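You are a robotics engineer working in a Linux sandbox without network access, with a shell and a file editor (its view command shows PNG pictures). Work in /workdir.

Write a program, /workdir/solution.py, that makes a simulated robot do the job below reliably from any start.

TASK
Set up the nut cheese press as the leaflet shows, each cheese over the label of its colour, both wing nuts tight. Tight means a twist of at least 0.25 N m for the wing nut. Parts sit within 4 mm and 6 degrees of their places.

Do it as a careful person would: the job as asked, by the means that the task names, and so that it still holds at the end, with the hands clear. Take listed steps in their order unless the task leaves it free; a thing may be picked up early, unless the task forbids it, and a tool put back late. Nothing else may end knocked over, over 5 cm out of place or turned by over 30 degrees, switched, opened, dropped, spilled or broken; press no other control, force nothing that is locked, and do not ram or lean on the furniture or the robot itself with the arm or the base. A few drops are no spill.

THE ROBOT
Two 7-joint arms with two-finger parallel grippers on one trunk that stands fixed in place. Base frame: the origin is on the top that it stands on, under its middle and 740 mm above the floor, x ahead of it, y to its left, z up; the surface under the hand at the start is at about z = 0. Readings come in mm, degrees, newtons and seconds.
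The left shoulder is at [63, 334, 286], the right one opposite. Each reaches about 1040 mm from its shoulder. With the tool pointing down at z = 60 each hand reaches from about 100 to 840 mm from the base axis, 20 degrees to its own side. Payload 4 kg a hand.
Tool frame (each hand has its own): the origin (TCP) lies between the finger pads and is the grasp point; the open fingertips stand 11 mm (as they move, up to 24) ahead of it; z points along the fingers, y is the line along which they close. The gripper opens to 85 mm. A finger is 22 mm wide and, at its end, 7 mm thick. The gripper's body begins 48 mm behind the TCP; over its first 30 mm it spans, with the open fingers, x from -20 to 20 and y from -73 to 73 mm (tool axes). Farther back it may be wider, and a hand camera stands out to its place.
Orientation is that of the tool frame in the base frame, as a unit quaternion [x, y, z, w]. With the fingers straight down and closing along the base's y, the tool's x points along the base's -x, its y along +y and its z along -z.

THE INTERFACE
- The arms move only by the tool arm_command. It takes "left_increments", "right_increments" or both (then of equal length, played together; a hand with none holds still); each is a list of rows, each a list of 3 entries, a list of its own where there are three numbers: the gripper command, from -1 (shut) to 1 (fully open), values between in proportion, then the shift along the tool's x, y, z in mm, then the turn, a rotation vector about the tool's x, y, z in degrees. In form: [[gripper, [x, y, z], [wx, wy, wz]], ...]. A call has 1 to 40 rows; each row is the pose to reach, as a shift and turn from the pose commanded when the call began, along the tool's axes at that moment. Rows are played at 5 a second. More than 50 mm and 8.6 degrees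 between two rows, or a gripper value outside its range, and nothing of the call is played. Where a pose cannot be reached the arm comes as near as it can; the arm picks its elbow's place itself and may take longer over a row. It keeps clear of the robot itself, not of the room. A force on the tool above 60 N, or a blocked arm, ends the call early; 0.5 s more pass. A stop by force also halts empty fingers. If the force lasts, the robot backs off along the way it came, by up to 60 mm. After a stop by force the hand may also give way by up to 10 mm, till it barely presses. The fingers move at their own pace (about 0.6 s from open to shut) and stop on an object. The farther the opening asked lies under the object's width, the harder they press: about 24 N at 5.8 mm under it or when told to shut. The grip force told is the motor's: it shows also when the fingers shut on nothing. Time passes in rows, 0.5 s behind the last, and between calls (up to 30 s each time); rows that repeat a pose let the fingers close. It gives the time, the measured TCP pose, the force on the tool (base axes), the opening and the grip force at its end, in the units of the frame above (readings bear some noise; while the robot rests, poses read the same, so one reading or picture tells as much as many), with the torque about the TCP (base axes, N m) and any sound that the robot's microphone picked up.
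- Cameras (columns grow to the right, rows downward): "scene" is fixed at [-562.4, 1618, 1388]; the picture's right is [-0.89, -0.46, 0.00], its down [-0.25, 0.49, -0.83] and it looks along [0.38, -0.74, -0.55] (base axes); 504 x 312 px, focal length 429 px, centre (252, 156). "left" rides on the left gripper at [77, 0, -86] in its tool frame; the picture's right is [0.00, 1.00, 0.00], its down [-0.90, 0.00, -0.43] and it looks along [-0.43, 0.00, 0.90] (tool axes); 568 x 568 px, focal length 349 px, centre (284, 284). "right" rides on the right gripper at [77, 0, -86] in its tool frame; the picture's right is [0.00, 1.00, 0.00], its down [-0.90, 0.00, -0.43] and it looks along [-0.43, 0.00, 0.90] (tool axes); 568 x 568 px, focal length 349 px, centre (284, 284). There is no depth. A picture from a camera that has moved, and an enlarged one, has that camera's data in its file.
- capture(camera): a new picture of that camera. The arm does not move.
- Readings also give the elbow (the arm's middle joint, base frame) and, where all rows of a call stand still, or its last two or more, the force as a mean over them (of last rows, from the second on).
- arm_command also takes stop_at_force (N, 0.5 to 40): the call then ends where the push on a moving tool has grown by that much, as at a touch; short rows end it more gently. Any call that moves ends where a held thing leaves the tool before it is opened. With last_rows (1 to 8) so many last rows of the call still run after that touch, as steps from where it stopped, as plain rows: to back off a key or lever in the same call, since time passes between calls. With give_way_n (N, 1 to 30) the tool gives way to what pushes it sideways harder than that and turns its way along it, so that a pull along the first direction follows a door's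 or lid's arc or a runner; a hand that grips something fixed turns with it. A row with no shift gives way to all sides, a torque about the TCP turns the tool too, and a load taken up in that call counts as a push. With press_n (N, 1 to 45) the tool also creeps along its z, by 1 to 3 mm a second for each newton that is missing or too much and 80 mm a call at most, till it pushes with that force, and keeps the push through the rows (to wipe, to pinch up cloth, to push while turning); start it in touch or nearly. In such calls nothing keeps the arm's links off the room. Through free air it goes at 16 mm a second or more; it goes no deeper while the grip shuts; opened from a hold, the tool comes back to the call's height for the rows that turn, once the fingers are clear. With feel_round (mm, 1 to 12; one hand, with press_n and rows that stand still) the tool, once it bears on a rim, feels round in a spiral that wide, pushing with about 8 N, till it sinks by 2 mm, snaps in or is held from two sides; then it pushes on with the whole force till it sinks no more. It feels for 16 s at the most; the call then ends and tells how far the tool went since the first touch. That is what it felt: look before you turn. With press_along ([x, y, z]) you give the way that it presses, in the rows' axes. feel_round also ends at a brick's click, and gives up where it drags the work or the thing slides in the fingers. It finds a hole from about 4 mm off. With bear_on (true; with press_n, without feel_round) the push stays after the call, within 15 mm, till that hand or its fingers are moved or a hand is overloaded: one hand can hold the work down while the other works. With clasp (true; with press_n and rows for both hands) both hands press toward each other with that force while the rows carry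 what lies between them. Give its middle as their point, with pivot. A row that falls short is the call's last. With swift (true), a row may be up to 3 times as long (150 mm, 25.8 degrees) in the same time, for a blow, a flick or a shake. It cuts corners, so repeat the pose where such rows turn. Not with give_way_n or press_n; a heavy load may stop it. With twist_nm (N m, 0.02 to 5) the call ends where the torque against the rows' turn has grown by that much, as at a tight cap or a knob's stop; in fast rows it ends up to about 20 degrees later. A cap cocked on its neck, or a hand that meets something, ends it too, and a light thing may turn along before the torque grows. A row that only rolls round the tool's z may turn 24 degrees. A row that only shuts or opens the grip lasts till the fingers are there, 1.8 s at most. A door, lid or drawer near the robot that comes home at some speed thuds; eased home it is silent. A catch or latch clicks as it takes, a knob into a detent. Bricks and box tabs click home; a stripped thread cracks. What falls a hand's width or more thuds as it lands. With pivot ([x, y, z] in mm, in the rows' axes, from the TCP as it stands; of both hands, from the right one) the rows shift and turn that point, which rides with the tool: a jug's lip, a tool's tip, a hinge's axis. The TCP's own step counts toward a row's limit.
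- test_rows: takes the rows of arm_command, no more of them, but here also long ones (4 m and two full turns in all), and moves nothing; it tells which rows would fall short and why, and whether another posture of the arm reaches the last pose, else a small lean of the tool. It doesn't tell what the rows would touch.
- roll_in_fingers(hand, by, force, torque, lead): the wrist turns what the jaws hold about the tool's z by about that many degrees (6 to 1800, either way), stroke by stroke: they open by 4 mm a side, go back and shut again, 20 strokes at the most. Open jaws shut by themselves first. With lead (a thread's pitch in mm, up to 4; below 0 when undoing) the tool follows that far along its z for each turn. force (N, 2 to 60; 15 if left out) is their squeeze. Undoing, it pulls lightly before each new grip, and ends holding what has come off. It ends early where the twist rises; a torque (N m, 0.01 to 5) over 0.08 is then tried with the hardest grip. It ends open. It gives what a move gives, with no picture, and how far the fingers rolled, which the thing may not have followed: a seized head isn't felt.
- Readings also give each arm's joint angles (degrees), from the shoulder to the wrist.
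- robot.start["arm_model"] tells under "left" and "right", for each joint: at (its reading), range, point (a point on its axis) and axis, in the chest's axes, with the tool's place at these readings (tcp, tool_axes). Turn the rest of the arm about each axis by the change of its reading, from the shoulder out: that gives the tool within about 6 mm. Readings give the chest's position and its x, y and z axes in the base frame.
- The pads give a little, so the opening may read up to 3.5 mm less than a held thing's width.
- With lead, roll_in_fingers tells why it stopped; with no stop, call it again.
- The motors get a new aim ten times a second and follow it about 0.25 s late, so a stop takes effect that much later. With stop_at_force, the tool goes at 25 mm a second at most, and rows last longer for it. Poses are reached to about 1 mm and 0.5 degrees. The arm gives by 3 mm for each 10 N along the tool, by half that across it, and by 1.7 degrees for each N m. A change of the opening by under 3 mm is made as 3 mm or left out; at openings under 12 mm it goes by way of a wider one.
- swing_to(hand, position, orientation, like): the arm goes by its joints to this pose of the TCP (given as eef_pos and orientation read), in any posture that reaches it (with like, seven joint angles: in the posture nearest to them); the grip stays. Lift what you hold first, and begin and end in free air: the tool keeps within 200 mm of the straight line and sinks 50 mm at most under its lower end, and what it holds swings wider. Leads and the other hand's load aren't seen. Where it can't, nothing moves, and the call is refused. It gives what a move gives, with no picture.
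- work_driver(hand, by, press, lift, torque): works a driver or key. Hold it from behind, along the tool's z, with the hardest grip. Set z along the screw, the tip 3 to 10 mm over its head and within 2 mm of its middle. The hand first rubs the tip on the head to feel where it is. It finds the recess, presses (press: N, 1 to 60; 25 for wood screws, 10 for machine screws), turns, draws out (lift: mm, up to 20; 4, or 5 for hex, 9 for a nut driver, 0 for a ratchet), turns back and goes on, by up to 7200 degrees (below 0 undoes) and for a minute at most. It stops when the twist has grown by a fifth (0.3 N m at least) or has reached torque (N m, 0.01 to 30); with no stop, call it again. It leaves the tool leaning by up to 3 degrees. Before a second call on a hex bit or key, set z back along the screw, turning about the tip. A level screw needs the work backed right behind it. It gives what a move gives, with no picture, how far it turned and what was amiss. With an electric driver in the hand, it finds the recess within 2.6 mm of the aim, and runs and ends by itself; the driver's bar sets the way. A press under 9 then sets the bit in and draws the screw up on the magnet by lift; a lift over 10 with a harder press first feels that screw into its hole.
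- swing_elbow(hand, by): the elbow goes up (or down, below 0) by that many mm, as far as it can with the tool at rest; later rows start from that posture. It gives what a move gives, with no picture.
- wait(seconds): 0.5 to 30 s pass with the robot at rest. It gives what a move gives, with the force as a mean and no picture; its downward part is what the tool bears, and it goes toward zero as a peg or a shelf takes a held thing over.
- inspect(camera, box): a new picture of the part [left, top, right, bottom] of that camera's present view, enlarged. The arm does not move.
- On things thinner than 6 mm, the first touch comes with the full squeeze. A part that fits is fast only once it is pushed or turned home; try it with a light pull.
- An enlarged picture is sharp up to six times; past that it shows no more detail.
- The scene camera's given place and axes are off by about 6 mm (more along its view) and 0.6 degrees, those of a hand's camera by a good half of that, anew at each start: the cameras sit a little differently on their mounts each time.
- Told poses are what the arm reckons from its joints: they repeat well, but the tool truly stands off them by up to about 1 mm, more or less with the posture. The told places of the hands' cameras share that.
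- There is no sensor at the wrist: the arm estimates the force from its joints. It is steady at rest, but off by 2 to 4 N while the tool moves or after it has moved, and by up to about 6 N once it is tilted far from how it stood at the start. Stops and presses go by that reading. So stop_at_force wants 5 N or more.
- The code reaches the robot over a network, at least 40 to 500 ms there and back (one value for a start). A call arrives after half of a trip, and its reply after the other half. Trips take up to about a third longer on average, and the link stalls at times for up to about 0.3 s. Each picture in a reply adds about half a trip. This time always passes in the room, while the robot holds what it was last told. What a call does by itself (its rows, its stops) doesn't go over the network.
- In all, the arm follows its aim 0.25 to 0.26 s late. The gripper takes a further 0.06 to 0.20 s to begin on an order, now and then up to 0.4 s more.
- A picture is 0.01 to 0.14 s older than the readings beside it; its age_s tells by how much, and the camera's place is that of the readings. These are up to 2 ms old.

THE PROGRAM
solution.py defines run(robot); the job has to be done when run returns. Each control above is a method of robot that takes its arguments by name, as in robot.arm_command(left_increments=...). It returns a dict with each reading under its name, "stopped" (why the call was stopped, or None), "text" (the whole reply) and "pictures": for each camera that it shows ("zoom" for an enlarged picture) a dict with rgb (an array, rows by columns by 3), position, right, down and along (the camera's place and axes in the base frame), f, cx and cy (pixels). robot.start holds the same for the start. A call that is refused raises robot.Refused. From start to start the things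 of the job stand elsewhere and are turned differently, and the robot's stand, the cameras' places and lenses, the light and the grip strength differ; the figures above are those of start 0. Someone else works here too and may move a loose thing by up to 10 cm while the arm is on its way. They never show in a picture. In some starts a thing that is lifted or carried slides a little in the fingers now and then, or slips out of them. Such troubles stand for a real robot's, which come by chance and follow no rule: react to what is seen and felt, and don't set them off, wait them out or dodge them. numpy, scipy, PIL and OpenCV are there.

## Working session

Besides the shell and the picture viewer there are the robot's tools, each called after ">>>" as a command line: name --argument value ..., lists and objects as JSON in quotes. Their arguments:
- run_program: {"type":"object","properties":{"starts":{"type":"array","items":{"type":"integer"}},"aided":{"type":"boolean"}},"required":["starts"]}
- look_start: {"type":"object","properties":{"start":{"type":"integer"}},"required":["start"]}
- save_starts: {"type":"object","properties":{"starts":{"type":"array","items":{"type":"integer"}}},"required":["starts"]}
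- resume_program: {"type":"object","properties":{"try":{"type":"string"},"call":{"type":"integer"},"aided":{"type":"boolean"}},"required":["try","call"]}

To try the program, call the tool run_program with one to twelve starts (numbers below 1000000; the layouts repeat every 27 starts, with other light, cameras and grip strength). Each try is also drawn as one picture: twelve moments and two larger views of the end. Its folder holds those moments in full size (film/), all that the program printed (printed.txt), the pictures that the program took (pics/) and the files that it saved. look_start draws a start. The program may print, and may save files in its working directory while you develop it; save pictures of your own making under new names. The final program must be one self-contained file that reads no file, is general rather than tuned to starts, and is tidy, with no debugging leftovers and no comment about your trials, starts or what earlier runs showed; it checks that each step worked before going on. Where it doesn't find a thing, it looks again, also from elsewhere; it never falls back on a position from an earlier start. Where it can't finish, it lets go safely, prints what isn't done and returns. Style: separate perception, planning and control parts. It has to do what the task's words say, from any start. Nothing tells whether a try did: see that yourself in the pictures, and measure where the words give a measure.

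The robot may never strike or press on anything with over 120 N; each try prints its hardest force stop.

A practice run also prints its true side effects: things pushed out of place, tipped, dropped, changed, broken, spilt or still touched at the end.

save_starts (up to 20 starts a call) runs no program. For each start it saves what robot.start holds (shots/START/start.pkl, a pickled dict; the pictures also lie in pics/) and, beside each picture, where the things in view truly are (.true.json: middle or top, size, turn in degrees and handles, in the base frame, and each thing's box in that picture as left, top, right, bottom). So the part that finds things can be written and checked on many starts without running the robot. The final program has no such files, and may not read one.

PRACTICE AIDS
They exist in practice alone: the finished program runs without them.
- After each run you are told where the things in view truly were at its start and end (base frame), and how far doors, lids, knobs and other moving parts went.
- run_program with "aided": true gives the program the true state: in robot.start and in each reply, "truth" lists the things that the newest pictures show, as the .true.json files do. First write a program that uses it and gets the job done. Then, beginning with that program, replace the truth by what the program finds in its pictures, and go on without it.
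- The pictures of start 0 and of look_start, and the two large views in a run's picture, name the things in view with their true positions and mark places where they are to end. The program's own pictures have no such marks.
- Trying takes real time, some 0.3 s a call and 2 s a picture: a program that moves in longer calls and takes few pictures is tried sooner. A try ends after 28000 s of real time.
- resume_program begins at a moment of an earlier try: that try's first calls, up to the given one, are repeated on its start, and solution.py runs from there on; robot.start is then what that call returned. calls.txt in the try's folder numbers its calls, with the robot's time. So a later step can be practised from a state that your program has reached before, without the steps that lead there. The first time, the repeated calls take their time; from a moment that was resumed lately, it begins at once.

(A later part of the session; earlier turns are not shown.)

```bash
cd /workdir; ls runs/012_start22; f(){ sed 's/  */ /g' | cut -c1-${1:-230}; }; for s in 22 23; do echo == $s; grep -B7 -A7 'stopped.*torque\|stopped.*twist' runs/012_start$s/log.txt | head -36 | f 260 | sed 's/sw .* q7 [-0-9]*//' ; done
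```

```text
calls.pkl
calls.txt
film
film.png
log.txt
pics
printed.txt
solution.py
states.pkl
== 22
#349 r t=716.2 n=1 [375.1 99.9 173.5 318.9 -0.1 -0.3] e [-0.14 -0.2 0.65] [-0.1 -0.3 0.1] w 17.10 32.90 F [ 1.8 -1.3 -0.2] Tz 0.01  
#349 nut [374.31 100.27 146.34] -40.70 [-2.4 1.5 -0.9]
#350 r t=722.6 n=25 [374.6 100. 172.5 139.3 0. -0.3] e [-0.64 -0.1 0.27] [ 0. -0.3 0.5] w 17.10 32.70 F [ 0.4 -1.8 0.2] Tz 0.18  twist_nm
#351 r t=726.8 n=14 [374.7 99.7 172.3 319.1 -0.1 -0.3] e [-0.34 -0.44 0.07] [-0.1 -0.3 0.3] w 52.40 0.10 F [-0.1 -0.7 0.1] Tz 0.00  
#352 elbow -13.03
#353 r t=729.8 n=1 [374.7 100.4 172.5 319.1 -0. -0.4] e [-0.34 0.26 0.27] [-0. -0.4 0.3] w 17.10 32.90 F [ 0.6 1.1 -0.6] Tz 0.02  
#353 nut [375.48 99.37 145.35] 139.70 [-0.5 0.1 -1. ]
#354 r t=734.4 n=25 [374.8 99.9 172.2 254.9 -0. -0.2] e [-0.24 -0.24 0.6 ] [ -0.2 -0.1 116.1] w 17.50 33.00 F [-0.7 -0.3 -0.4] Tz -0.20  twist_nm stopped in row 10 (right hand): the torque grew by the amount asked; the commanded pose is now the meas
#355 r t=735.8 n=4 [374.8 99.9 172.2 255.2 -0. -0.2] e [0. 0. 0.] [-0. -0. 0.3] w 17.50 32.50 F [-1.1 -0.2 -0.4] Tz -0.09  
#356 r t=737.4 n=4 [374.8 99.9 172.2 255.2 -0. -0.2] e [0. 0. 0.] [-0. -0. 0.3] w 52.40 0.00 F [-1. -0.4 -0.4] Tz -0.04  
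#357 r t=738.6 n=1 [374.8 99.9 172.2 255.2 -0. -0.2] e [0. 0. 0.] [-0. -0. 0.3] w 17.50 32.70 F [-1.4 -1. 0.2] Tz -0.07  
#358 r t=739.9 n=17 [374.8 100. 172.2 253.4 -0.1 -0.1] e [0. 0.1 0. ] [-0.1 0.1 22.5] w 17.50 32.90 F [-0.1 -1.4 -0.1] Tz -0.16  twist_nm stopped in row 4 (right hand): the torque grew by the amount asked; the commanded pose is now the measured one
#359 r t=741.3 n=4 [374.8 100. 172.2 253.5 -0.1 -0.1] e [0. 0. 0.] [-0. 0. 0.1] w 17.50 33.40 F [ 0.1 -1.3 -0.1] Tz -0.08  
#360 r t=743.1 n=4 [374.8 99.7 227.3 253.5 0.1 -0.1] e [ 0. -0.3 0.1] [ 0.2 -0. 0.1] w 52.40 0.00 F [-1.1 -0.6 -0.5] Tz 0.04  
#360 grasp wing nut 0.98 [ 360.11 -132.49 175.7 302.6 -0. -0. ]
#361 r t=745.6 n=9 [ 360.2 -133.2 235.1 303.1 0.1 -0.1] e [ 0.09 -0.71 -0.6 ] [ 0.1 -0.1 0.5] w 34.60 0.10 F [ 0.9 -2. 1. ] Tz -0.09  
#362 follow wing nut 0.65 [ 361.39 -131.79 148.58] [1.28 0.7 0. ] 123.11
#363 r t=747.0 n=1 [ 361.8 -131.6 202.1 303. -0.1 0.1] e [ 0.5 -0.52 -0.21] [-0.1 0.1 0.5] w 34.60 0.10 F [-1. -1.1 0.1] Tz 0.05  
#364 r t=748.8 n=6 [ 362. -131.2 175.3 303. -0.1 0.1] e [ 1.11 0.07 -0.61] [-0.1 0.1 0.5] w 34.60 0.10 F [-1. -1.4 -0.5] Tz 0.05  stop_at_force
#365 r t=749.8 n=1 [ 361.8 -131.4 176.1 303. -0.1 0.1] e [ 0.91 -0.13 0.19] [-0.1 0.1 0.5] w 17.10 32.80 F [ 0.1 -1.9 0.6] Tz -0.01  
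#365 nut [ 361.39 -131.79 148.58] 123.11 [0. 0. 0.]
#366 r t=752.1 n=25 [ 361.8 -131.6 175.7 272.4 -0.2 -0. ] e [ 0.91 -0.33 0.41] [ -0.1 0.2 149.9] w 17.50 33.00 F [-0.4 -1.6 1.1] Tz 0.19  twist_nm stopped in row 6 (right hand): the torque grew by the amount asked; the commanded pose is now the meas
#367 r t=753.5 n=4 [ 361.8 -131.6 175.8 272.8 -0.2 -0. ] e [0. 0. 0.1] [0. 0. 0.3] w 17.50 33.30 F [-0.3 -2. 1.1] Tz 0.22  
#368 r t=755.2 n=4 [ 361.8 -131.6 175.7 272.8 -0.2 -0. ] e [0. 0. 0.] [0. 0. 0.3] w 52.40 0.00 F [-0.4 -1.8 1.2] Tz 0.13  
#369 r t=756.6 n=1 [ 361.8 -131.6 175.7 272.8 -0.2 -0. ] e [0. 0. 0.] [0. 0. 0.3] w 17.50 32.40 F [-0.3 -1.6 1.6] Tz 0.18  
#370 r t=757.9 n=17 [ 361.8 -131.6 175.7 271.9 -0.2 -0. ] e [0. 0. 0.] [-0. 0.1 23.5] w 17.50 32.70 F [-0.6 -1.2 0.7] Tz 0.25  twist_nm stopped in row 4 (right hand): the torque grew by the amount asked; the commanded pose is now the measured one
#371 r t=759.3 n=4 [ 361.8 -131.6 175.7 272.3 -0.2 -0. ] e [0. 0. 0.] [0. 0. 0.3] w 17.50 32.60 F [-0.7 -1.1 0.8] Tz 0.18  
#372 r t=761.1 n=4 [ 361.6 -131.9 230.5 272.3 -0.2 -0. ] e [-0.2 -0.3 -0.2] [-0. 0. 0.3] w 52.40 0.00 F [-0.5 -1.6 -0.7] Tz -0.05  
#373 l t=761.9 n=1 [419.5 379.9 230.4 116.2 0.1 -0.1] e [-0.5 -0.1 0.4] [ 0.1 -0.1 -0.2] w 60.40 0.10 F [ 0.1 -0.2 -0.5] Tz -0.16  
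#374 r t=764.2 n=8 [ 420.8 -380.8 229.8 272.3 -0.1 0.2] e [ 0.8 -0.8 -0.2] [-0.1 0.2 0.3] w 52.40 0.10 F [-1.4 0.2 -1.8] Tz 0.14  
#374 real 1836 s
== 23
#348 r t=735.8 n=1 [391. 102. 172.4 323. 0.3 -0.1] e [-1.46 0.43 0.74] [ 0.3 -0.1 -0. ] w 17.10 31.90 F [-0.8 0.1 0.4] Tz -0.04  
#348 nut [391.84 101.31 146.44] -37.57 [ 2.3 -1.7 -0.3]
#349 r t=743.9 n=25 [390.5 102. 171.9 143.7 0.3 0. ] e [-1.96 0.43 0.86] [0.3 0. 0.7] w 17.70 31.30 F [-0.2 0.2 0.2] Tz 0.26  twist_nm
#350 r t=748.0 n=14 [391.3 101.1 172.3 323.2 0.3 -0.1] e [-0.96 -0.47 1.26] [ 0.3 -0.1 0.1] w 52.80 0.00 F [-1.8 0.8 -0.2] Tz 0.01  
#351 elbow -9.93
#352 r t=751.8 n=1 [390.9 101.8 171.8 323.2 0.3 -0.1] e [-1.36 0.23 0.76] [ 0.3 -0.1 0.1] w 17.70 31.70 F [-1.5 -0.9 1.5] Tz 0.09  
#352 nut [389.6 102.82 145.95] 143.15 [-0.5 0. -0.5]
#353 r t=754.6 n=25 [390.8 102.3 171.7 292.2 0.1 -0.3] e [-1.46 0.73 1.29] [ -0.4 -0.2 149.1] w 18.00 31.60 F [-0.8 1.4 0.7] Tz 0.39  twist_nm stopped in row 7 (right hand): the torque grew by the amount asked; the commanded pose is now the measured
#354 r t=756.1 n=4 [390.8 102.3 171.7 291.8 0.1 -0.2] e [0. 0. 0.] [ 0.1 0.1 -0.4] w 18.00 31.50 F [-0.8 1.7 0.7] Tz 0.31  
#355 r t=757.8 n=4 [390.8 102.3 171.6 290.8 0.1 -0.2] e [ 0. 0. -0.1] [ 0.1 0.1 -1.4] w 51.90 0.20 F [-1.3 1.5 1. ] Tz 0.04  
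#356 r t=759.1 n=1 [390.8 102.2 171.6 291.5 0.1 -0.3] e [ 0. -0.1 -0.1] [ 0. 0. -0.7] w 18.00 31.90 F [-1.1 1. 1.3] Tz 0.28  
#357 r t=760.5 n=17 [390.9 102.1 171.6 291.6 -0. -0.4] e [ 0.1 -0.2 -0.1] [-0.2 -0.1 23.4] w 18.00 32.00 F [-1.4 0.6 1.3] Tz 0.25  twist_nm stopped in row 4 (right hand): the torque grew by the amount asked; the commanded pose is now the measured on
#358 r t=762.0 n=4 [390.9 102. 171.6 291.8 -0. -0.4] e [ 0. -0.1 0. ] [-0. 0. 0.2] w 17.70 31.70 F [-1.9 0.7 1.8] Tz 0.44  
#359 r t=764.0 n=4 [390.5 102.1 227.5 290.9 -0. -0.4] e [-0.4 0. 0.9] [ 0. 0. -0.7] w 51.90 0.10 F [-0.3 1.3 0.7] Tz -0.23  
#359 grasp wing nut 0.19 [ 369.66 -128.05 175. 301.16 -0. -0. ]
#360 r t=766.4 n=8 [ 367. -127.9 234.4 300.4 0.4 -0.1] e [-2.66 0.15 -0.6 ] [ 0.4 -0.1 -0.7] w 33.90 0.20 F [-1.9 0.2 0.7] Tz -0.01  
#361 follow wing nut 0.68 [ 369.22 -128.67 147.87] [-0.44 -0.62 0. ] -56.66
#362 r t=768.2 n=1 [ 369.5 -128.5 201.5 303.7 0.1 -0.1] e [-2.38 0.32 -0.09] [ 0.1 -0.1 -0.4] w 33.90 0.00 F [-1.2 0.7 0.9] Tz 0.07  
#363 r t=770.1 n=6 [ 369. -128.8 174.6 303.7 0.1 -0.1] e [-2.61 0.19 -0.49] [ 0.1 -0.1 -0.4] w 33.60 0.00 F [-2.1 -0.9 1.5] Tz 0.09  stop_at_force
#364 r t=771.4 n=1 [ 369.4 -128.5 175. 303.7 0.2 -0.1] e [-2.21 0.49 -0.09] [ 0.2 -0.1 -0.4] w 17.10 32.00 F [-0.8 0. 2.4] Tz 0.08  
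#364 nut [ 369.22 -128.67 147.87] -56.66 [0. 0. 0.]
#365 r t=773.9 n=25 [ 369.7 -129.4 174.8 270.4 0.2 -0.1] e [-1.91 -0.41 0.33] [ -0. -0.3 146.3] w 17.70 31.40 F [-0.5 1.4 1.2] Tz -0.06  twist_nm stopped in row 7 (right hand): the torque grew by the amount asked; the commanded pose is now the measu
#366 r t=775.4 n=4 [ 369.7 -129.3 174.8 270.6 0.2 -0.1] e [0. 0.1 0. ] [ 0. -0. 0.2] w 17.70 31.70 F [-0.6 0.2 1.2] Tz 0.03  
#367 r t=777.2 n=4 [ 369.5 -128.9 174.8 270.6 0.2 -0.1] e [-0.2 0.5 0. ] [ 0. -0. 0.2] w 52.50 0.00 F [-1.9 2.2 1.4] Tz 0.12  
#368 r t=778.5 n=1 [ 369.6 -128.9 174.8 270.6 0.2 -0.1] e [-0.1 0.5 0. ] [ 0. -0. 0.2] w 17.70 31.70 F [-0.9 2.3 1.6] Tz 0.20  
#369 r t=780.0 n=17 [ 369.6 -129.1 174.8 269.5 0.2 -0.1] e [-0.1 0.3 0. ] [-0. -0.1 23.1] w 17.70 31.00 F [-1.3 1.3 1. ] Tz 0.08  twist_nm stopped in row 4 (right hand): the torque grew by the amount asked; the commanded pose is now the measured one
#370 r t=781.5 n=4 [ 369.6 -129.1 174.8 269.6 0.2 -0.1] e [0. 0. 0.] [-0. -0. 0.1] w 17.70 32.10 F [-1.2 1.3 1.8] Tz 0.30  
#371 r t=783.4 n=4 [ 369.2 -128.9 231. 269.6 0.2 -0.2] e [-0.4 0.2 1.2] [-0.1 -0.1 0.1] w 52.80 0.00 F [-0.6 0.8 -0.4] Tz 0.00  
#372 l t=784.3 n=1 [420. 380.2 229.2 114.4 0.1 -0.1] e [ 0. 0.2 -0.8] [ 0.1 -0.1 -0.1] w 60.30 0.00 F [-0.1 0.8 1.4] Tz 0.17  
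#373 r t=786.8 n=8 [ 419. -380.2 230.4 269.6 0.2 -0.1] e [-1. -0.2 0.4] [ 0.2 -0.1 0.1] w 52.50 0.00 F [-0.8 0.8 -0.3] Tz 0.00  
#373 real 1877 s
```

View /workdir/runs/012_start22/film.png

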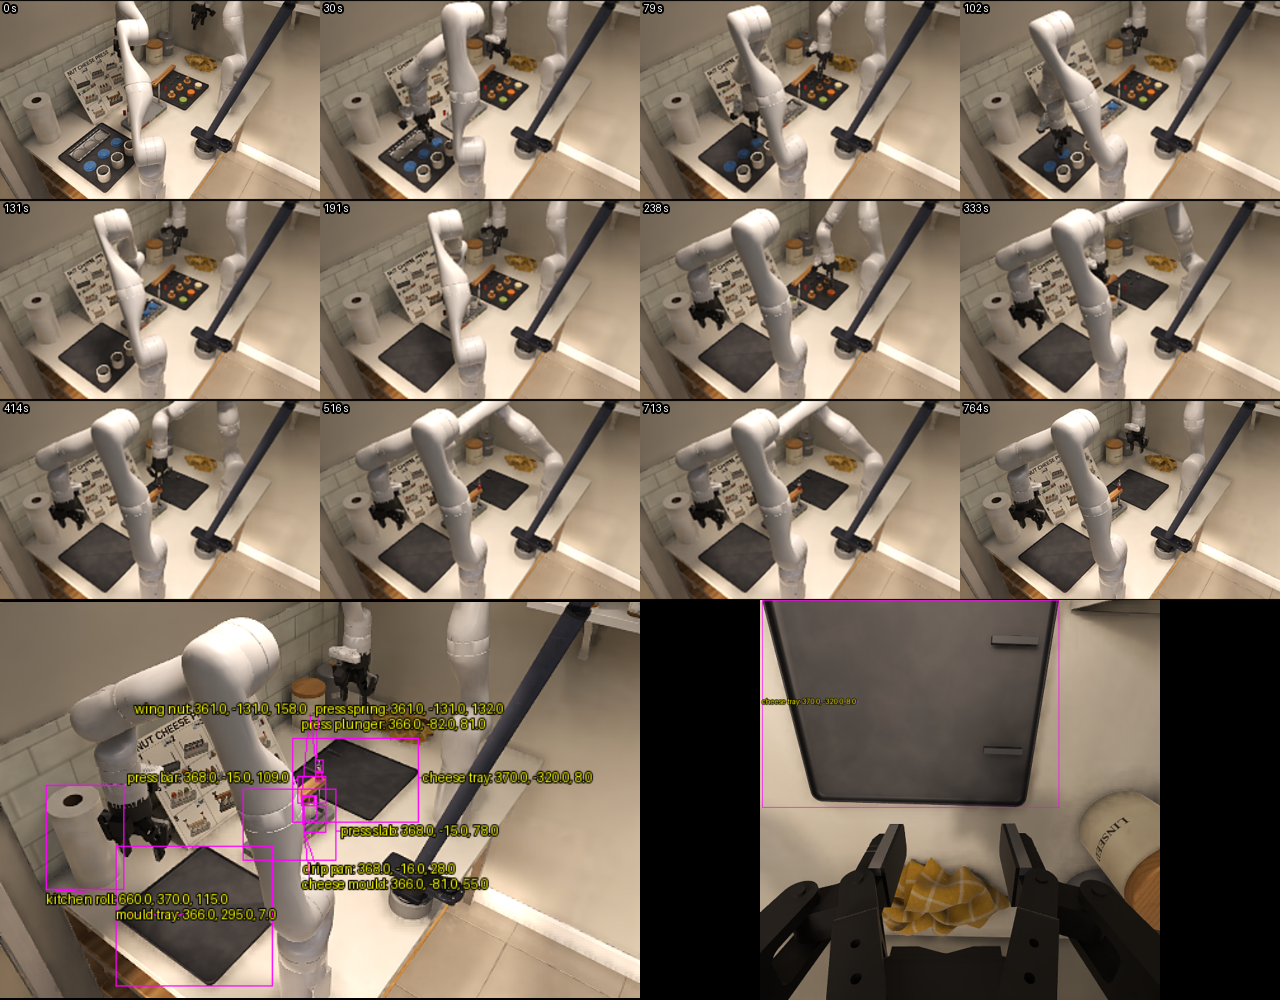

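```bash
cd /workdir; grep -il 'crack\|sound' runs/012_*/log.txt; grep -hi 'crack\|sound\|thud' runs/012_*/log.txt | cut -c1-20,150-400 | head; f(){ sed 's/  */ /g' | cut -c1-${1:-230}; }; sed -n '/===== cheese/,$p' runs/012_start20/log.txt | grep -v -e ' fallen ' -e ' peak ' -e 'w 85' | f 190 | sed 's/ e \[.*\] w / w /' | head -75
```

```text
#98 ===== cheese
#98 grasp cheese 2.64 [ 271.83 -232.84 35.07 210. -3. 5.2 ]
#99 r t=188.3 n=10 [ 271.3 -233.7 94.5 209.8 -3.3 5.3] w 58.00 0.10 F [-0.3 1.5 -1.4] Tz 0.00 sw -1 q7 3 
#100 follow cheese 0.78 [ 268.68 -238.37 4. ] [-1.1 -4.35 0. ] | err [0.7 3.6 0. ] tilt 0 0.00
#101 r t=189.7 n=1 [ 270.7 -236.9 61. 210. -3.2 5.2] w 58.00 0.00 F [0.2 1.1 0.4] Tz 0.22 sw -1 q7 4 
#102 r t=191.5 n=6 [ 271.2 -237. 46. 210.3 -3.3 5.2] w 58.50 0.30 F [-0.5 -0.1 1.5] Tz 0.01 sw -1 q7 4 stop_at_force stopped in row 6 (right hand): the f
#102 MISHAP the fingers met something at the cheese
#103 l t=192.5 n=2 [359.9 51.7 162.6 122. 10.2 6.4] w 60.10 0.10 F [ 0.1 0.2 -1.8] Tz -0.20 sw -5 q7 18 
#104 r t=193.5 n=2 [ 270.6 -237.3 75.9 210.3 -3.2 5.1] w 58.50 0.10 F [-0.6 1.3 -0.8] Tz -0.02 sw -1 q7 4 
#105 l t=197.2 n=11 [419.6 379.8 229.3 122.4 -0.1 -0.1] w 60.10 0.10 F [ 0. 0.1 -1. ] Tz 0.03 sw -6 q7 73 
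#109 check cheese 0.16 [-0.11 -2.13 -4.55] 0.73 | err [ 98.3 187.6 28.7] tilt 0
#109 sought cheese 0.78 [ 270.03 -319.18 15.91] 0.80 | err [ 0. 0.8 -0.1] tilt 0
#109 grasp cheese inf False
#109 grasp cheese 6.11 [ 273.55 -322.29 35.74 135.02 7.93 9.07]
#109 grasp cheese inf False
#109 grasp cheese inf False
#109 grasp plunger 0.00 [ 347.75 -318.85 44.23 90. 0. -0. ]
#110 r t=211.1 n=5 [ 348.2 -319.9 103.3 89.8 0. 0.2] w 36.40 0.00 F [0.3 1.5 0.1] Tz 0.10 sw 4 q7 -82 
#111 follow plunger 0.81 [ 347.82 -318.84 4. ] [0.07 0.01 0. ] | err [-0.2 1.2 -0.2] tilt 0 0.00
#112 r t=212.4 n=1 [ 347.1 -318. 70.1 89.8 -0.1 0.2] w 36.40 0.10 F [-2. 1.2 -1.1] Tz 0.14 sw 4 q7 -80 
#113 r t=214.2 n=6 [ 348.1 -319.4 44.5 90.3 -0.1 0.2] w 36.40 0.20 F [-1. 1.2 1.5] Tz 0.08 sw 3 q7 -77 stop_at_force
#114 r t=215.5 n=1 [ 348.1 -319.4 44.7 90.3 -0.1 0.2] w 22.10 9.10 F [-1.2 0.7 1.7] Tz 0.08 sw 3 q7 -77 
#115 held plunger 0.71 [-0.2 -0.14 -0.09] [-0.62 -0. 0. ] | err [-0. 1.4 -0.1] tilt 0
#116 r t=217.5 n=4 [ 354.4 -321.8 61.1 90.2 0.2 0.4] w 22.10 9.30 F [-1.1 1.3 -0.3] Tz -0.04 sw 4 q7 -77 
#117 r t=219.4 n=5 [ 353.6 -321.5 44.1 90.2 0.3 0.5] w 22.10 9.20 F [ 0.7 0.9 -0.1] Tz -0.02 sw 3 q7 -76 stop_at_force stopped in row 5 (right hand): the
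#118 r t=220.9 n=4 [ 353.7 -321.2 99.4 90.2 0.4 0.2] w 32.00 0.20 F [-2.6 1.6 0.4] Tz 0.09 sw 4 q7 -80 
#122 check cheese 0.06 [0.08 0.13 1.78] 0.08 | err [ 98.5 189.7 35.1] tilt 0
#122 sought cheese 0.83 [ 269.93 -403.93 15.46] 0.50 | err [-0.1 1.1 -0.5] tilt 0
#122 grasp cheese inf False
#122 grasp cheese 4.59 [ 274.03 -401.33 35.26 212.84 -6.7 10.54]
#122 grasp cheese inf False
#122 grasp cheese inf False
#122 grasp plunger 0.00 [ 347.91 -403.96 44.23 210. -0. 0. ]
#123 r t=233.9 n=6 [ 347.8 -405. 104.3 210.1 0.1 0.1] w 36.40 0.00 F [-0.2 0.9 -0.8] Tz 0.12 sw 4 q7 54 
#124 follow plunger 0.77 [ 347.3 -404.16 4. ] [-0.61 -0.2 0. ] | err [-0.7 0.8 -0.2] tilt 0 0.00
#125 r t=235.1 n=1 [ 347.5 -403.6 70.4 210.1 -0. 0.1] w 36.40 0.00 F [0.2 1.3 0.8] Tz 0.04 sw 3 q7 56 
#126 r t=236.9 n=6 [ 346.9 -403.6 44.2 210.3 -0. 0.1] w 36.40 0.10 F [ 0.4 1.3 -0.3] Tz 0.10 sw 3 q7 58 stop_at_force
#127 r t=238.1 n=1 [ 347.6 -404.5 44.4 209.7 0.1 0. ] w 21.60 7.80 F [0.3 1.9 0.3] Tz 0.10 sw 3 q7 57 
#128 held plunger 0.68 [-0.31 -0.44 0.79] [ 0.44 -0.77 -0. ] | err [-1.2 0.1 -1. ] tilt 0
#129 r t=242.0 n=14 [ 333.9 -367.7 97.8 209.7 0. 0. ] w 17.90 0.10 F [-0.5 1.1 -1.1] Tz 0.06 sw 3 q7 47 stopped in row 5 (right hand): the held thin
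#129 MISHAP stopped in row 5 (right hand): the held thing left the tool; the commanded pose is now the measured one
#130 r t=243.4 n=3 [ 333.4 -367.8 127.8 209.7 0.1 -0.1] w 32.00 0.00 F [-0.8 0.3 0.3] Tz 0.04 sw 3 q7 44 
#134 sought plunger 0.71 [ 342.05 -390.52 23.8 ] 0.00 | err [ 0.1 0.5 -0.2] tilt 0
#138 check cheese 0.00 [0. 0. 0.] 0.00 | err [ 98.4 189.6 33.3] tilt 0
#138 sought cheese 0.83 [ 269.9 -318.8 16.3] 0.67 | err [-0.1 1.2 0.3] tilt 0
#138 grasp cheese inf False
#138 grasp cheese 4.52 [ 273.77 -316.3 36.15 215.65 -6.34 9.92]
#138 grasp cheese inf False
#138 grasp cheese inf False
#138 grasp plunger 0.04 [ 353.46 -320.51 43.73 209.84 -0.21 0.24]
#139 r t=268.0 n=5 [ 353.5 -320.5 104. 209.8 -0.3 0.3] w 36.40 0.00 F [-0.2 2.4 0.2] Tz 0.00 sw 4 q7 38 
#140 follow plunger 0.71 [ 352.64 -321.2 3.49] [-0.65 -0.54 0. ] | err [-1.3 0.9 -0.7] tilt 0 -0.16
#141 r t=269.3 n=1 [ 352.9 -321.6 69.2 209.7 -0.3 0.3] w 36.40 0.00 F [0.4 0.9 0.4] Tz 0.06 sw 4 q7 41 
#142 r t=271.1 n=6 [ 352.1 -320.3 43.9 209.8 -0.2 0.3] w 36.40 0.10 F [-0.4 0.9 -0.1] Tz -0.05 sw 4 q7 43 stop_at_force
#143 r t=272.1 n=1 [ 352.1 -320.4 44. 209.8 -0.3 0.3] w 21.60 9.30 F [-0.4 0.6 0.4] Tz -0.05 sw 4 q7 43 
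#144 held plunger 0.52 [-0.11 -0.68 -0.27] [ 0.34 -0.58 0. ] | err [-0.7 0.4 -0.4] tilt 0
#145 r t=277.6 n=13 [ 245.6 -115.3 57.7 210.1 -0.4 0.5] w 21.60 8.60 F [0.7 0.4 0.8] Tz 0.12 sw 4 q7 -3 
#146 r t=279.3 n=5 [ 245.4 -115.7 43. 210.1 -0.4 0.6] w 21.60 9.90 F [ 0.8 0.5 -0.4] Tz 0.12 sw 4 q7 -2 stop_at_force stopped in row 5 (right hand): the for
#147 r t=280.9 n=4 [ 245.8 -115.9 99. 210.1 -0.3 0.5] w 32.00 0.10 F [-0.5 -0.2 -0.4] Tz -0.05 sw 4 q7 -7 
#151 check cheese 0.04 [-0.04 -1.76 -0.5 ] 0.11 | err [ 98.3 187.8 32.8] tilt 0
#151 sought cheese 0.83 [ 270.07 -403.84 16. ] 0.24 | err [ 0.1 1.2 -0. ] tilt 0
#151 grasp cheese inf False
#151 grasp cheese 5.06 [ 271.58 -408.19 35.85 109.41 11.11 3.86]
#151 grasp cheese inf False
#151 grasp cheese inf False
#151 grasp plunger 0.90 [ 342.05 -390.52 44.23 90. 0. -0. ]
#152 r t=293.9 n=5 [ 341.9 -391.5 104.2 90.2 -0.2 -0. ] w 35.60 0.10 F [ 0. 0.2 -0.3] Tz -0.02 sw 12 q7 -52 
#153 follow plunger 0.81 [ 342.07 -390.06 4. ] [0.02 0.46 0. ] | err [ 0.1 0.9 -0.2] tilt 0 0.00
#154 r t=295.2 n=1 [ 342.3 -389.7 70.8 90.2 -0.2 -0. ] w 35.60 0.10 F [0.2 0.1 0.3] Tz 0.19 sw 12 q7 -46 
#155 r t=297.0 n=6 [ 341.8 -389.5 44.2 90. -0.1 -0.1] w 35.60 0.00 F [-0.4 1.3 1.4] Tz 0.09 sw 11 q7 -41 stop_at_force
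#156 r t=298.0 n=1 [ 341.8 -389.5 44.3 90. -0.1 -0.1] w 22.10 8.30 F [-0.2 1.4 1.6] Tz 0.10 sw 11 q7 -41 
#157 held plunger 0.69 [-0.25 0.32 0.77] [-0.89 -0. -0. ] | err [-0.2 1.2 -1. ] tilt 0
#158 r t=300.9 n=4 [ 342.5 -380.1 62.8 89.8 0.9 -0.1] w 22.10 8.10 F [1. 1.2 0.8] Tz 0.01 sw 11 q7 -44 
#159 r t=302.6 n=5 [ 341.9 -380. 44.3 90. 0.9 -0.2] w 22.10 8.30 F [1.3 1.5 5.4] Tz 0.15 sw 10 q7 -41 stop_at_force
#160 r t=304.6 n=4 [ 341.6 -380.4 97.7 89.8 0.9 -0.2] w 32.00 0.00 F [0.1 1.6 0. ] Tz 0.03 sw 12 q7 -52 
```

```bash
cd /workdir; f(){ sed 's/  */ /g' | cut -c1-${1:-230}; }; g(){ grep -v -e ' fallen ' -e ' peak ' -e 'w 8[45]\.' -e ' elbow' $1 | sed 's/ e \[.*\] w / w /; s/ Tz .* q7 [-0-9]*//' ; }; for s in 13 26 19; do echo "== $s"; g runs/012_start$s/log.txt | grep -B3 -A5 'MISHAP' | f 150; done
```

```text
== 13
#41 l t=100.5 n=6 [348.8 204. 35.5 240.3 -0.1 -0.1] w 56.30 0.10 F [ 0.3 -0.2 1.8] stop_at_force
#42 l t=101.5 n=1 [349. 203.8 36.4 239.7 -0.1 0.1] w 44.10 16.20 F [ 1.1 -0.3 4.5] 
#44 l t=106.2 n=15 [371.6 186.3 61.6 238. 0. 0. ] w 39.10 0.10 F [-0.4 1.1 -1.6] stopped in row 3 (left hand): the held thing left the tool; the comma
#44 MISHAP stopped in row 3 (left hand): the held thing left the tool; the commanded pose is now the measured one
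#45 l t=107.5 n=3 [372.1 186.2 92.5 238. -0.1 -0.1] w 50.50 0.10 F [ 1. 2.2 -0.4] 
#49 check drain plate 0.11 [ 1.69 2.12 -3.6 ] 2.40 | err [ 14.8 -286. 15.7] tilt 0
#49 sought drain plate 0.77 [344.38 205.94 10.32] 1.26 | err [ 0.4 -0.1 -0.7] tilt 0
#49 grasp drain plate 13.02 [344.86 205.75 34.28 120.31 0.47 1.17]
#50 l t=119.7 n=5 [344.1 205.7 94.4 120.5 0.5 1.3] w 56.30 0.00 F [-0.4 1.2 -0.7] 
== 26
#142 grasp plunger 0.22 [ 342.49 -322.95 44.23 120. 0. 0. ]
#143 r t=290.8 n=10 [ 341.8 -323.5 103.4 120. -0.1 -0.1] w 36.00 0.10 F [ 0.9 -0.3 -0.6] 
#144 follow plunger 0.02 [ 342.78 -323.12 4. ] [ 0.29 -0.17 0. ] | err [72.8 25.9 -0.2] tilt 0 0.00
#144 MISHAP the plunger is not where it was
#145 r t=292.6 n=2 [ 341.6 -323.3 134.4 120. -0. -0.3] w 36.00 0.00 F [ 0.5 -0.4 -1.2] 
#149 check plunger 0.00 [0. 0. 0.] 0.00 | err [-6.2 65.6 0.1] tilt 0
#149 sought plunger 0.77 [ 257.1 -353.72 23.8 ] 0.00 | err [ 0.1 0.3 -0.2] tilt 0
#149 grasp plunger 5.21 [ 262.07 -352.39 45.98 195. -3.11 11.59]
#150 r t=304.8 n=10 [ 261.3 -352. 105.1 195. -3.2 11.7] w 36.40 0.00 F [ 2. -1.8 -1.3] 
--
#153 r t=308.4 n=6 [ 261.7 -352.6 45.8 195. -3.1 11.8] w 36.40 0.00 F [ 1.5 -1.4 1.1] stop_at_force
#154 r t=309.8 n=1 [ 261.8 -352.6 46. 195. -3. 11.6] w 22.00 8.90 F [ 1.7 -1.3 1.2] 
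#155 r t=312.8 n=16 [ 239.4 -243. 71.5 197.1 -3.8 11.5] w 17.60 0.10 F [ 1.4 -2. -1. ] stopped in row 5 (right hand): the held thing left the tool; th
#155 MISHAP stopped in row 5 (right hand): the held thing left the tool; the commanded pose is now the measured one
#156 r t=314.4 n=3 [ 239.3 -243.2 101.6 197.2 -3.8 11.4] w 32.50 0.10 F [ 1.1 -0.3 -1.1] 
#160 check plunger 0.00 [0. 0. 0.] 0.00 | err [-6.2 65.6 0.1] tilt 0
#160 sought plunger 0.74 [ 245.28 -308.92 24.67] 0.20 | err [0.3 0.1 0.7] tilt 0
#160 grasp plunger inf False
#160 grasp plunger inf False
--
#281 r t=570.4 n=6 [ 412.6 -415.5 31.3 88.5 -0.2 0. ] w 34.40 0.00 F [ 1. -0.6 1.1] stop_at_force
#282 r t=571.7 n=1 [ 412.6 -415.5 31.1 88.5 -0.2 0. ] w 17.20 24.80 F [ 1.3 -0.8 1. ] 
#283 r t=575.1 n=40 [ 418.5 -394.1 57. 98.3 -0.1 -0.2] w 0.00 20.70 F [ 0.7 -0.5 -0.7] stopped in row 4 (right hand): the held thing left the tool; th
#283 MISHAP stopped in row 4 (right hand): the held thing left the tool; the commanded pose is now the measured one
#284 r t=577.1 n=3 [ 418.9 -393.9 86.7 98.2 -0.1 -0.3] w 52.40 0.00 F [ 1.7 -0.7 -1. ] 
#288 sought wing nut 0.57 [ 410.24 -411.19 14.77] 0.00 
#288 grasp wing nut 2.31 [ 410.24 -411.19 31.12 265.18 -0. 0. ]
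#289 r t=616.7 n=11 [ 410.2 -410.9 91.1 265.2 -0. -0.2] w 33.50 0.10 F [ 1.3 -0.3 0.3] 
#290 follow wing nut 0.70 [ 410.15 -411.4 4. ] [-0.09 -0.21 0. ] 86.45
== 19
#56 entry [-0.58 0.12 -8.65] 89.78
#57 l t=129.8 n=4 [382.2 -14.3 62.4 153.8 0.2 0.2] w 38.40 0.10 F [0. 0. 0.5] stop_at_force stopped in row 1 (left hand): the held thing left the tool
#57 seat drain plate [ -0.65 -0.43 -10.65] [0. 0. 0.5]
#58 MISHAP the drain plate slipped out
#59 l t=131.7 n=3 [382.2 -14.7 92.3 153.8 0.1 0.2] w 50.40 0.00 F [0.2 1.9 0. ] 
#64 check drain plate 0.76 [ 0.01 0.66 -0.63] 0.45 | err [-0.1 0.1 -0.3] tilt 0
#64 ===== drain plate
#64 grasp drain plate 12.75 [345.52 404.93 34.97 45. 0. -0. ]
#65 l t=144.0 n=15 [345.7 404.7 95. 44.9 0.3 0.2] w 56.30 0.10 F [ 1.2 -0.9 0.2] 
--
#124 r t=253.2 n=1 [ 274.3 -402.3 61.4 209.8 -5.9 10.4] w 58.40 0.10 F [-0.5 -0.6 0.9] 
#125 r t=255.1 n=6 [ 274.1 -402.6 36.2 209.8 -5.9 10.4] w 58.40 0.00 F [ 0.3 -1.7 0.8] stop_at_force
#126 r t=256.4 n=1 [ 274.2 -402.6 36.3 209.8 -5.8 10.3] w 40.30 0.10 F [ 0.3 -1.7 0.8] 
#126 MISHAP the fingers missed the cheese
#127 r t=257.9 n=3 [ 273.8 -402.4 67. 209.8 -5.8 10.3] w 50.40 0.10 F [ 0.5 -0.3 0.4] 
#131 check cheese 0.00 [0. 0. 0.] 0.00 | err [-5.5 65.1 0.3] tilt 0
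#131 sought cheese 0.81 [ 270.02 -320.09 15.98] 0.46 | err [ 0. -0.1 -0. ] tilt 0
#131 grasp cheese inf False
#131 grasp cheese 5.25 [ 273.62 -323.29 35.79 139.63 8.23 9.23]
--
#237 find slab 0.13 [ 231.24 -140.83 0. ] [ 0. 0. 10.9] 1.07
#237 find slab 0.65 [380.33 -14.27 0. ] [ 0. 0. 93.09] 1.61
#237 sought slab 0.65 [380.33 -14.27 77.75] 0.00 | err [ 0.3 -0.3 -0.2] tilt 0
#237 MISHAP things do not stay in their places
#238 r t=497.7 n=2 [ 487.7 -469.7 198.5 73.8 5.2 -0.8] w 49.90 0.10 F [-0.5 -1.6 0.1] 
#242 check bar 0.00 [0. 0. 0.] 0.00 | err [-108.7 453.7 89.1] tilt 5
#242 sought bar 0.85 [ 488.36 -468.12 19.23] 5.36 | err [-0.6 -0.1 -0.8] tilt 5
#242 grasp bar 2.41 [ 487.95 -469.81 37.78 253.92 5.2 -1.28]
#243 r t=516.1 n=12 [ 487.6 -470.2 167.6 253.8 5.2 -1.6] w 49.90 0.10 F [ 0.4 -0.8 2. ] 
```

```bash
cd /workdir; cat /tmp/b2.py; python /tmp/b2.py 012
```

```text
import re,glob,collections,sys,numpy as np
np.set_printoptions(precision=2,suppress=True,linewidth=200)
S=collections.defaultdict(list)
for f in sorted(glob.glob('runs/%s_start*/log.txt'%sys.argv[1])):
    for l in open(f):
        m=re.match(r'#(\d+) (follow|held|check|sought|rod) ?([a-z ]*?) (\d\.\d\d) ',l)
        if not m: continue
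        e=re.search(r'err \[([^\]]*)\]',l)
        e=np.array(e.group(1).split(),float) if e else np.zeros(3)
        ok=np.abs(e).max()<4
        S[m.group(2),m.group(3),ok].append((float(m.group(4)),*e))
for k in sorted(S):
    a=np.array(S[k]); print(k,len(a),'fit',np.percentile(a[:,0],[0,10,50,100]), 'err sd',a[:,1:].std(0) if k[2] else '', 'mean',a[:,1:].mean(0) if k[2] else '')
('check', 'bar', np.False_) 5 fit [0.   0.16 0.4  0.55] err sd  mean 
('check', 'bar', np.True_) 7 fit [0.83 0.83 0.86 0.89] err sd [0.61 0.72 0.43] mean [-0.37 -0.26 -1.13]
('check', 'cheese', np.False_) 11 fit [0.   0.   0.03 0.16] err sd  mean 
('check', 'cheese', np.True_) 21 fit [0.63 0.67 0.72 0.82] err sd [0.55 0.5  0.4 ] mean [-0.14 -0.22 -0.66]
('check', 'drain plate', np.False_) 2 fit [0.04 0.05 0.07 0.11] err sd  mean 
('check', 'drain plate', np.True_) 24 fit [0.64 0.69 0.73 0.81] err sd [0.71 0.64 0.47] mean [0.3  0.22 0.6 ]
('check', 'drip pan', np.True_) 8 fit [0.71 0.73 0.76 0.78] err sd [0.63 0.5  0.67] mean [ 0.19  0.56 -0.95]
('check', 'mould', np.True_) 24 fit [0.72 0.75 0.79 0.84] err sd [0.57 0.66 0.36] mean [ 0.1   0.03 -0.26]
('check', 'plunger', np.False_) 3 fit [0. 0. 0. 0.] err sd  mean 
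('check', 'plunger', np.True_) 21 fit [0.55 0.6  0.69 0.77] err sd [0.63 0.54 0.6 ] mean [-0.2  -0.38 -0.39]
('check', 'spring', np.False_) 6 fit [0.63 0.66 0.69 0.77] err sd  mean 
('check', 'spring', np.True_) 8 fit [0.59 0.63 0.66 0.75] err sd [0.65 0.46 0.63] mean [-0.58 -0.18 -1.68]
('follow', 'bar', np.True_) 13 fit [0.79 0.87 0.9  0.96] err sd [0.43 0.38 0.41] mean [-0.32 -0.25 -0.44]
('follow', 'cheese', np.True_) 24 fit [0.71 0.76 0.82 0.89] err sd [0.46 0.86 0.  ] mean [-0.02  0.09  0.  ]
('follow', 'drain plate', np.True_) 50 fit [0.47 0.55 0.72 0.8 ] err sd [0.8  0.78 0.19] mean [0.22 0.05 0.14]
('follow', 'drip pan', np.True_) 32 fit [0.63 0.64 0.69 0.84] err sd [0.67 0.6  0.48] mean [ 0.17  0.32 -0.59]
('follow', 'mould', np.True_) 66 fit [0.64 0.69 0.75 0.94] err sd [0.72 0.47 0.1 ] mean [-0.05  0.08 -0.07]
('follow', 'plunger', np.False_) 1 fit [0.02 0.02 0.02 0.02] err sd  mean 
('follow', 'plunger', np.True_) 28 fit [0.68 0.72 0.75 0.82] err sd [0.6  0.65 0.25] mean [-0.21 -0.11 -0.21]
('follow', 'slab', np.True_) 21 fit [0.7  0.74 0.82 0.95] err sd [0.51 0.56 0.05] mean [-0.09 -0.07 -0.24]
('follow', 'spring', np.False_) 5 fit [0.7  0.7  0.72 0.75] err sd  mean 
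('follow', 'spring', np.True_) 9 fit [0.69 0.7  0.76 0.8 ] err sd [0.6  0.65 0.  ] mean [-0.41 -0.2  -0.8 ]
('follow', 'wing nut', np.True_) 43 fit [0.54 0.58 0.64 0.7 ] err sd [0.13 0.13 0.06] mean [-0.03  0.04 -0.02]
('held', 'bar', np.True_) 26 fit [0.59 0.62 0.74 0.86] err sd [0.56 0.76 0.62] mean [-0.1  -0.57 -0.63]
('held', 'cheese', np.True_) 22 fit [0.49 0.5  0.59 0.81] err sd [0.59 0.71 0.63] mean [-0.43 -0.49 -0.94]
('held', 'drain plate', np.True_) 24 fit [0.53 0.55 0.62 0.67] err sd [0.66 0.52 0.45] mean [ 0.12  0.03 -0.03]
('held', 'drip pan', np.True_) 17 fit [0.55 0.58 0.67 0.73] err sd [0.51 0.44 0.71] mean [ 0.15  0.39 -0.59]
('held', 'mould', np.True_) 24 fit [0.65 0.67 0.73 0.81] err sd [0.52 0.51 0.39] mean [ 0.04  0.02 -0.45]
('held', 'plunger', np.True_) 27 fit [0.49 0.52 0.62 0.71] err sd [0.43 0.82 0.57] mean [-0.28 -0.35 -1.01]
('held', 'spring', np.False_) 8 fit [0.42 0.48 0.57 0.62] err sd  mean 
('held', 'spring', np.True_) 8 fit [0.54 0.54 0.61 0.68] err sd [0.78 0.58 0.64] mean [-0.51  0.   -1.52]
('held', 'wing nut', np.True_) 14 fit [0.46 0.46 0.52 0.59] err sd [0. 0. 0.] mean [0. 0. 0.]
('rod', '', np.True_) 44 fit [0.46 0.55 0.65 0.8 ] err sd [0. 0. 0.] mean [0. 0. 0.]
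('sought', 'bar', np.True_) 3 fit [0.71 0.73 0.82 0.85] err sd [0.24 0.56 0.7 ] mean [-0.27 -0.33 -0.7 ]
('sought', 'cheese', np.True_) 11 fit [0.78 0.78 0.79 0.85] err sd [0.11 0.49 0.28] mean [-0.07  0.91  0.04]
('sought', 'drain plate', np.True_) 2 fit [0.73 0.73 0.75 0.77] err sd [0.25 0.2  0.5 ] mean [ 0.65 -0.3  -0.2 ]
('sought', 'plunger', np.True_) 4 fit [0.71 0.72 0.73 0.77] err sd [0.13 0.26 0.39] mean [0.23 0.17 0.02]
('sought', 'slab', np.True_) 4 fit [0.56 0.57 0.61 0.66] err sd [0.04 0.05 0.04] mean [ 0.33 -0.25 -0.22]
('sought', 'wing nut', np.True_) 1 fit [0.57 0.57 0.57 0.57] err sd [0. 0. 0.] mean [0. 0. 0.]
```

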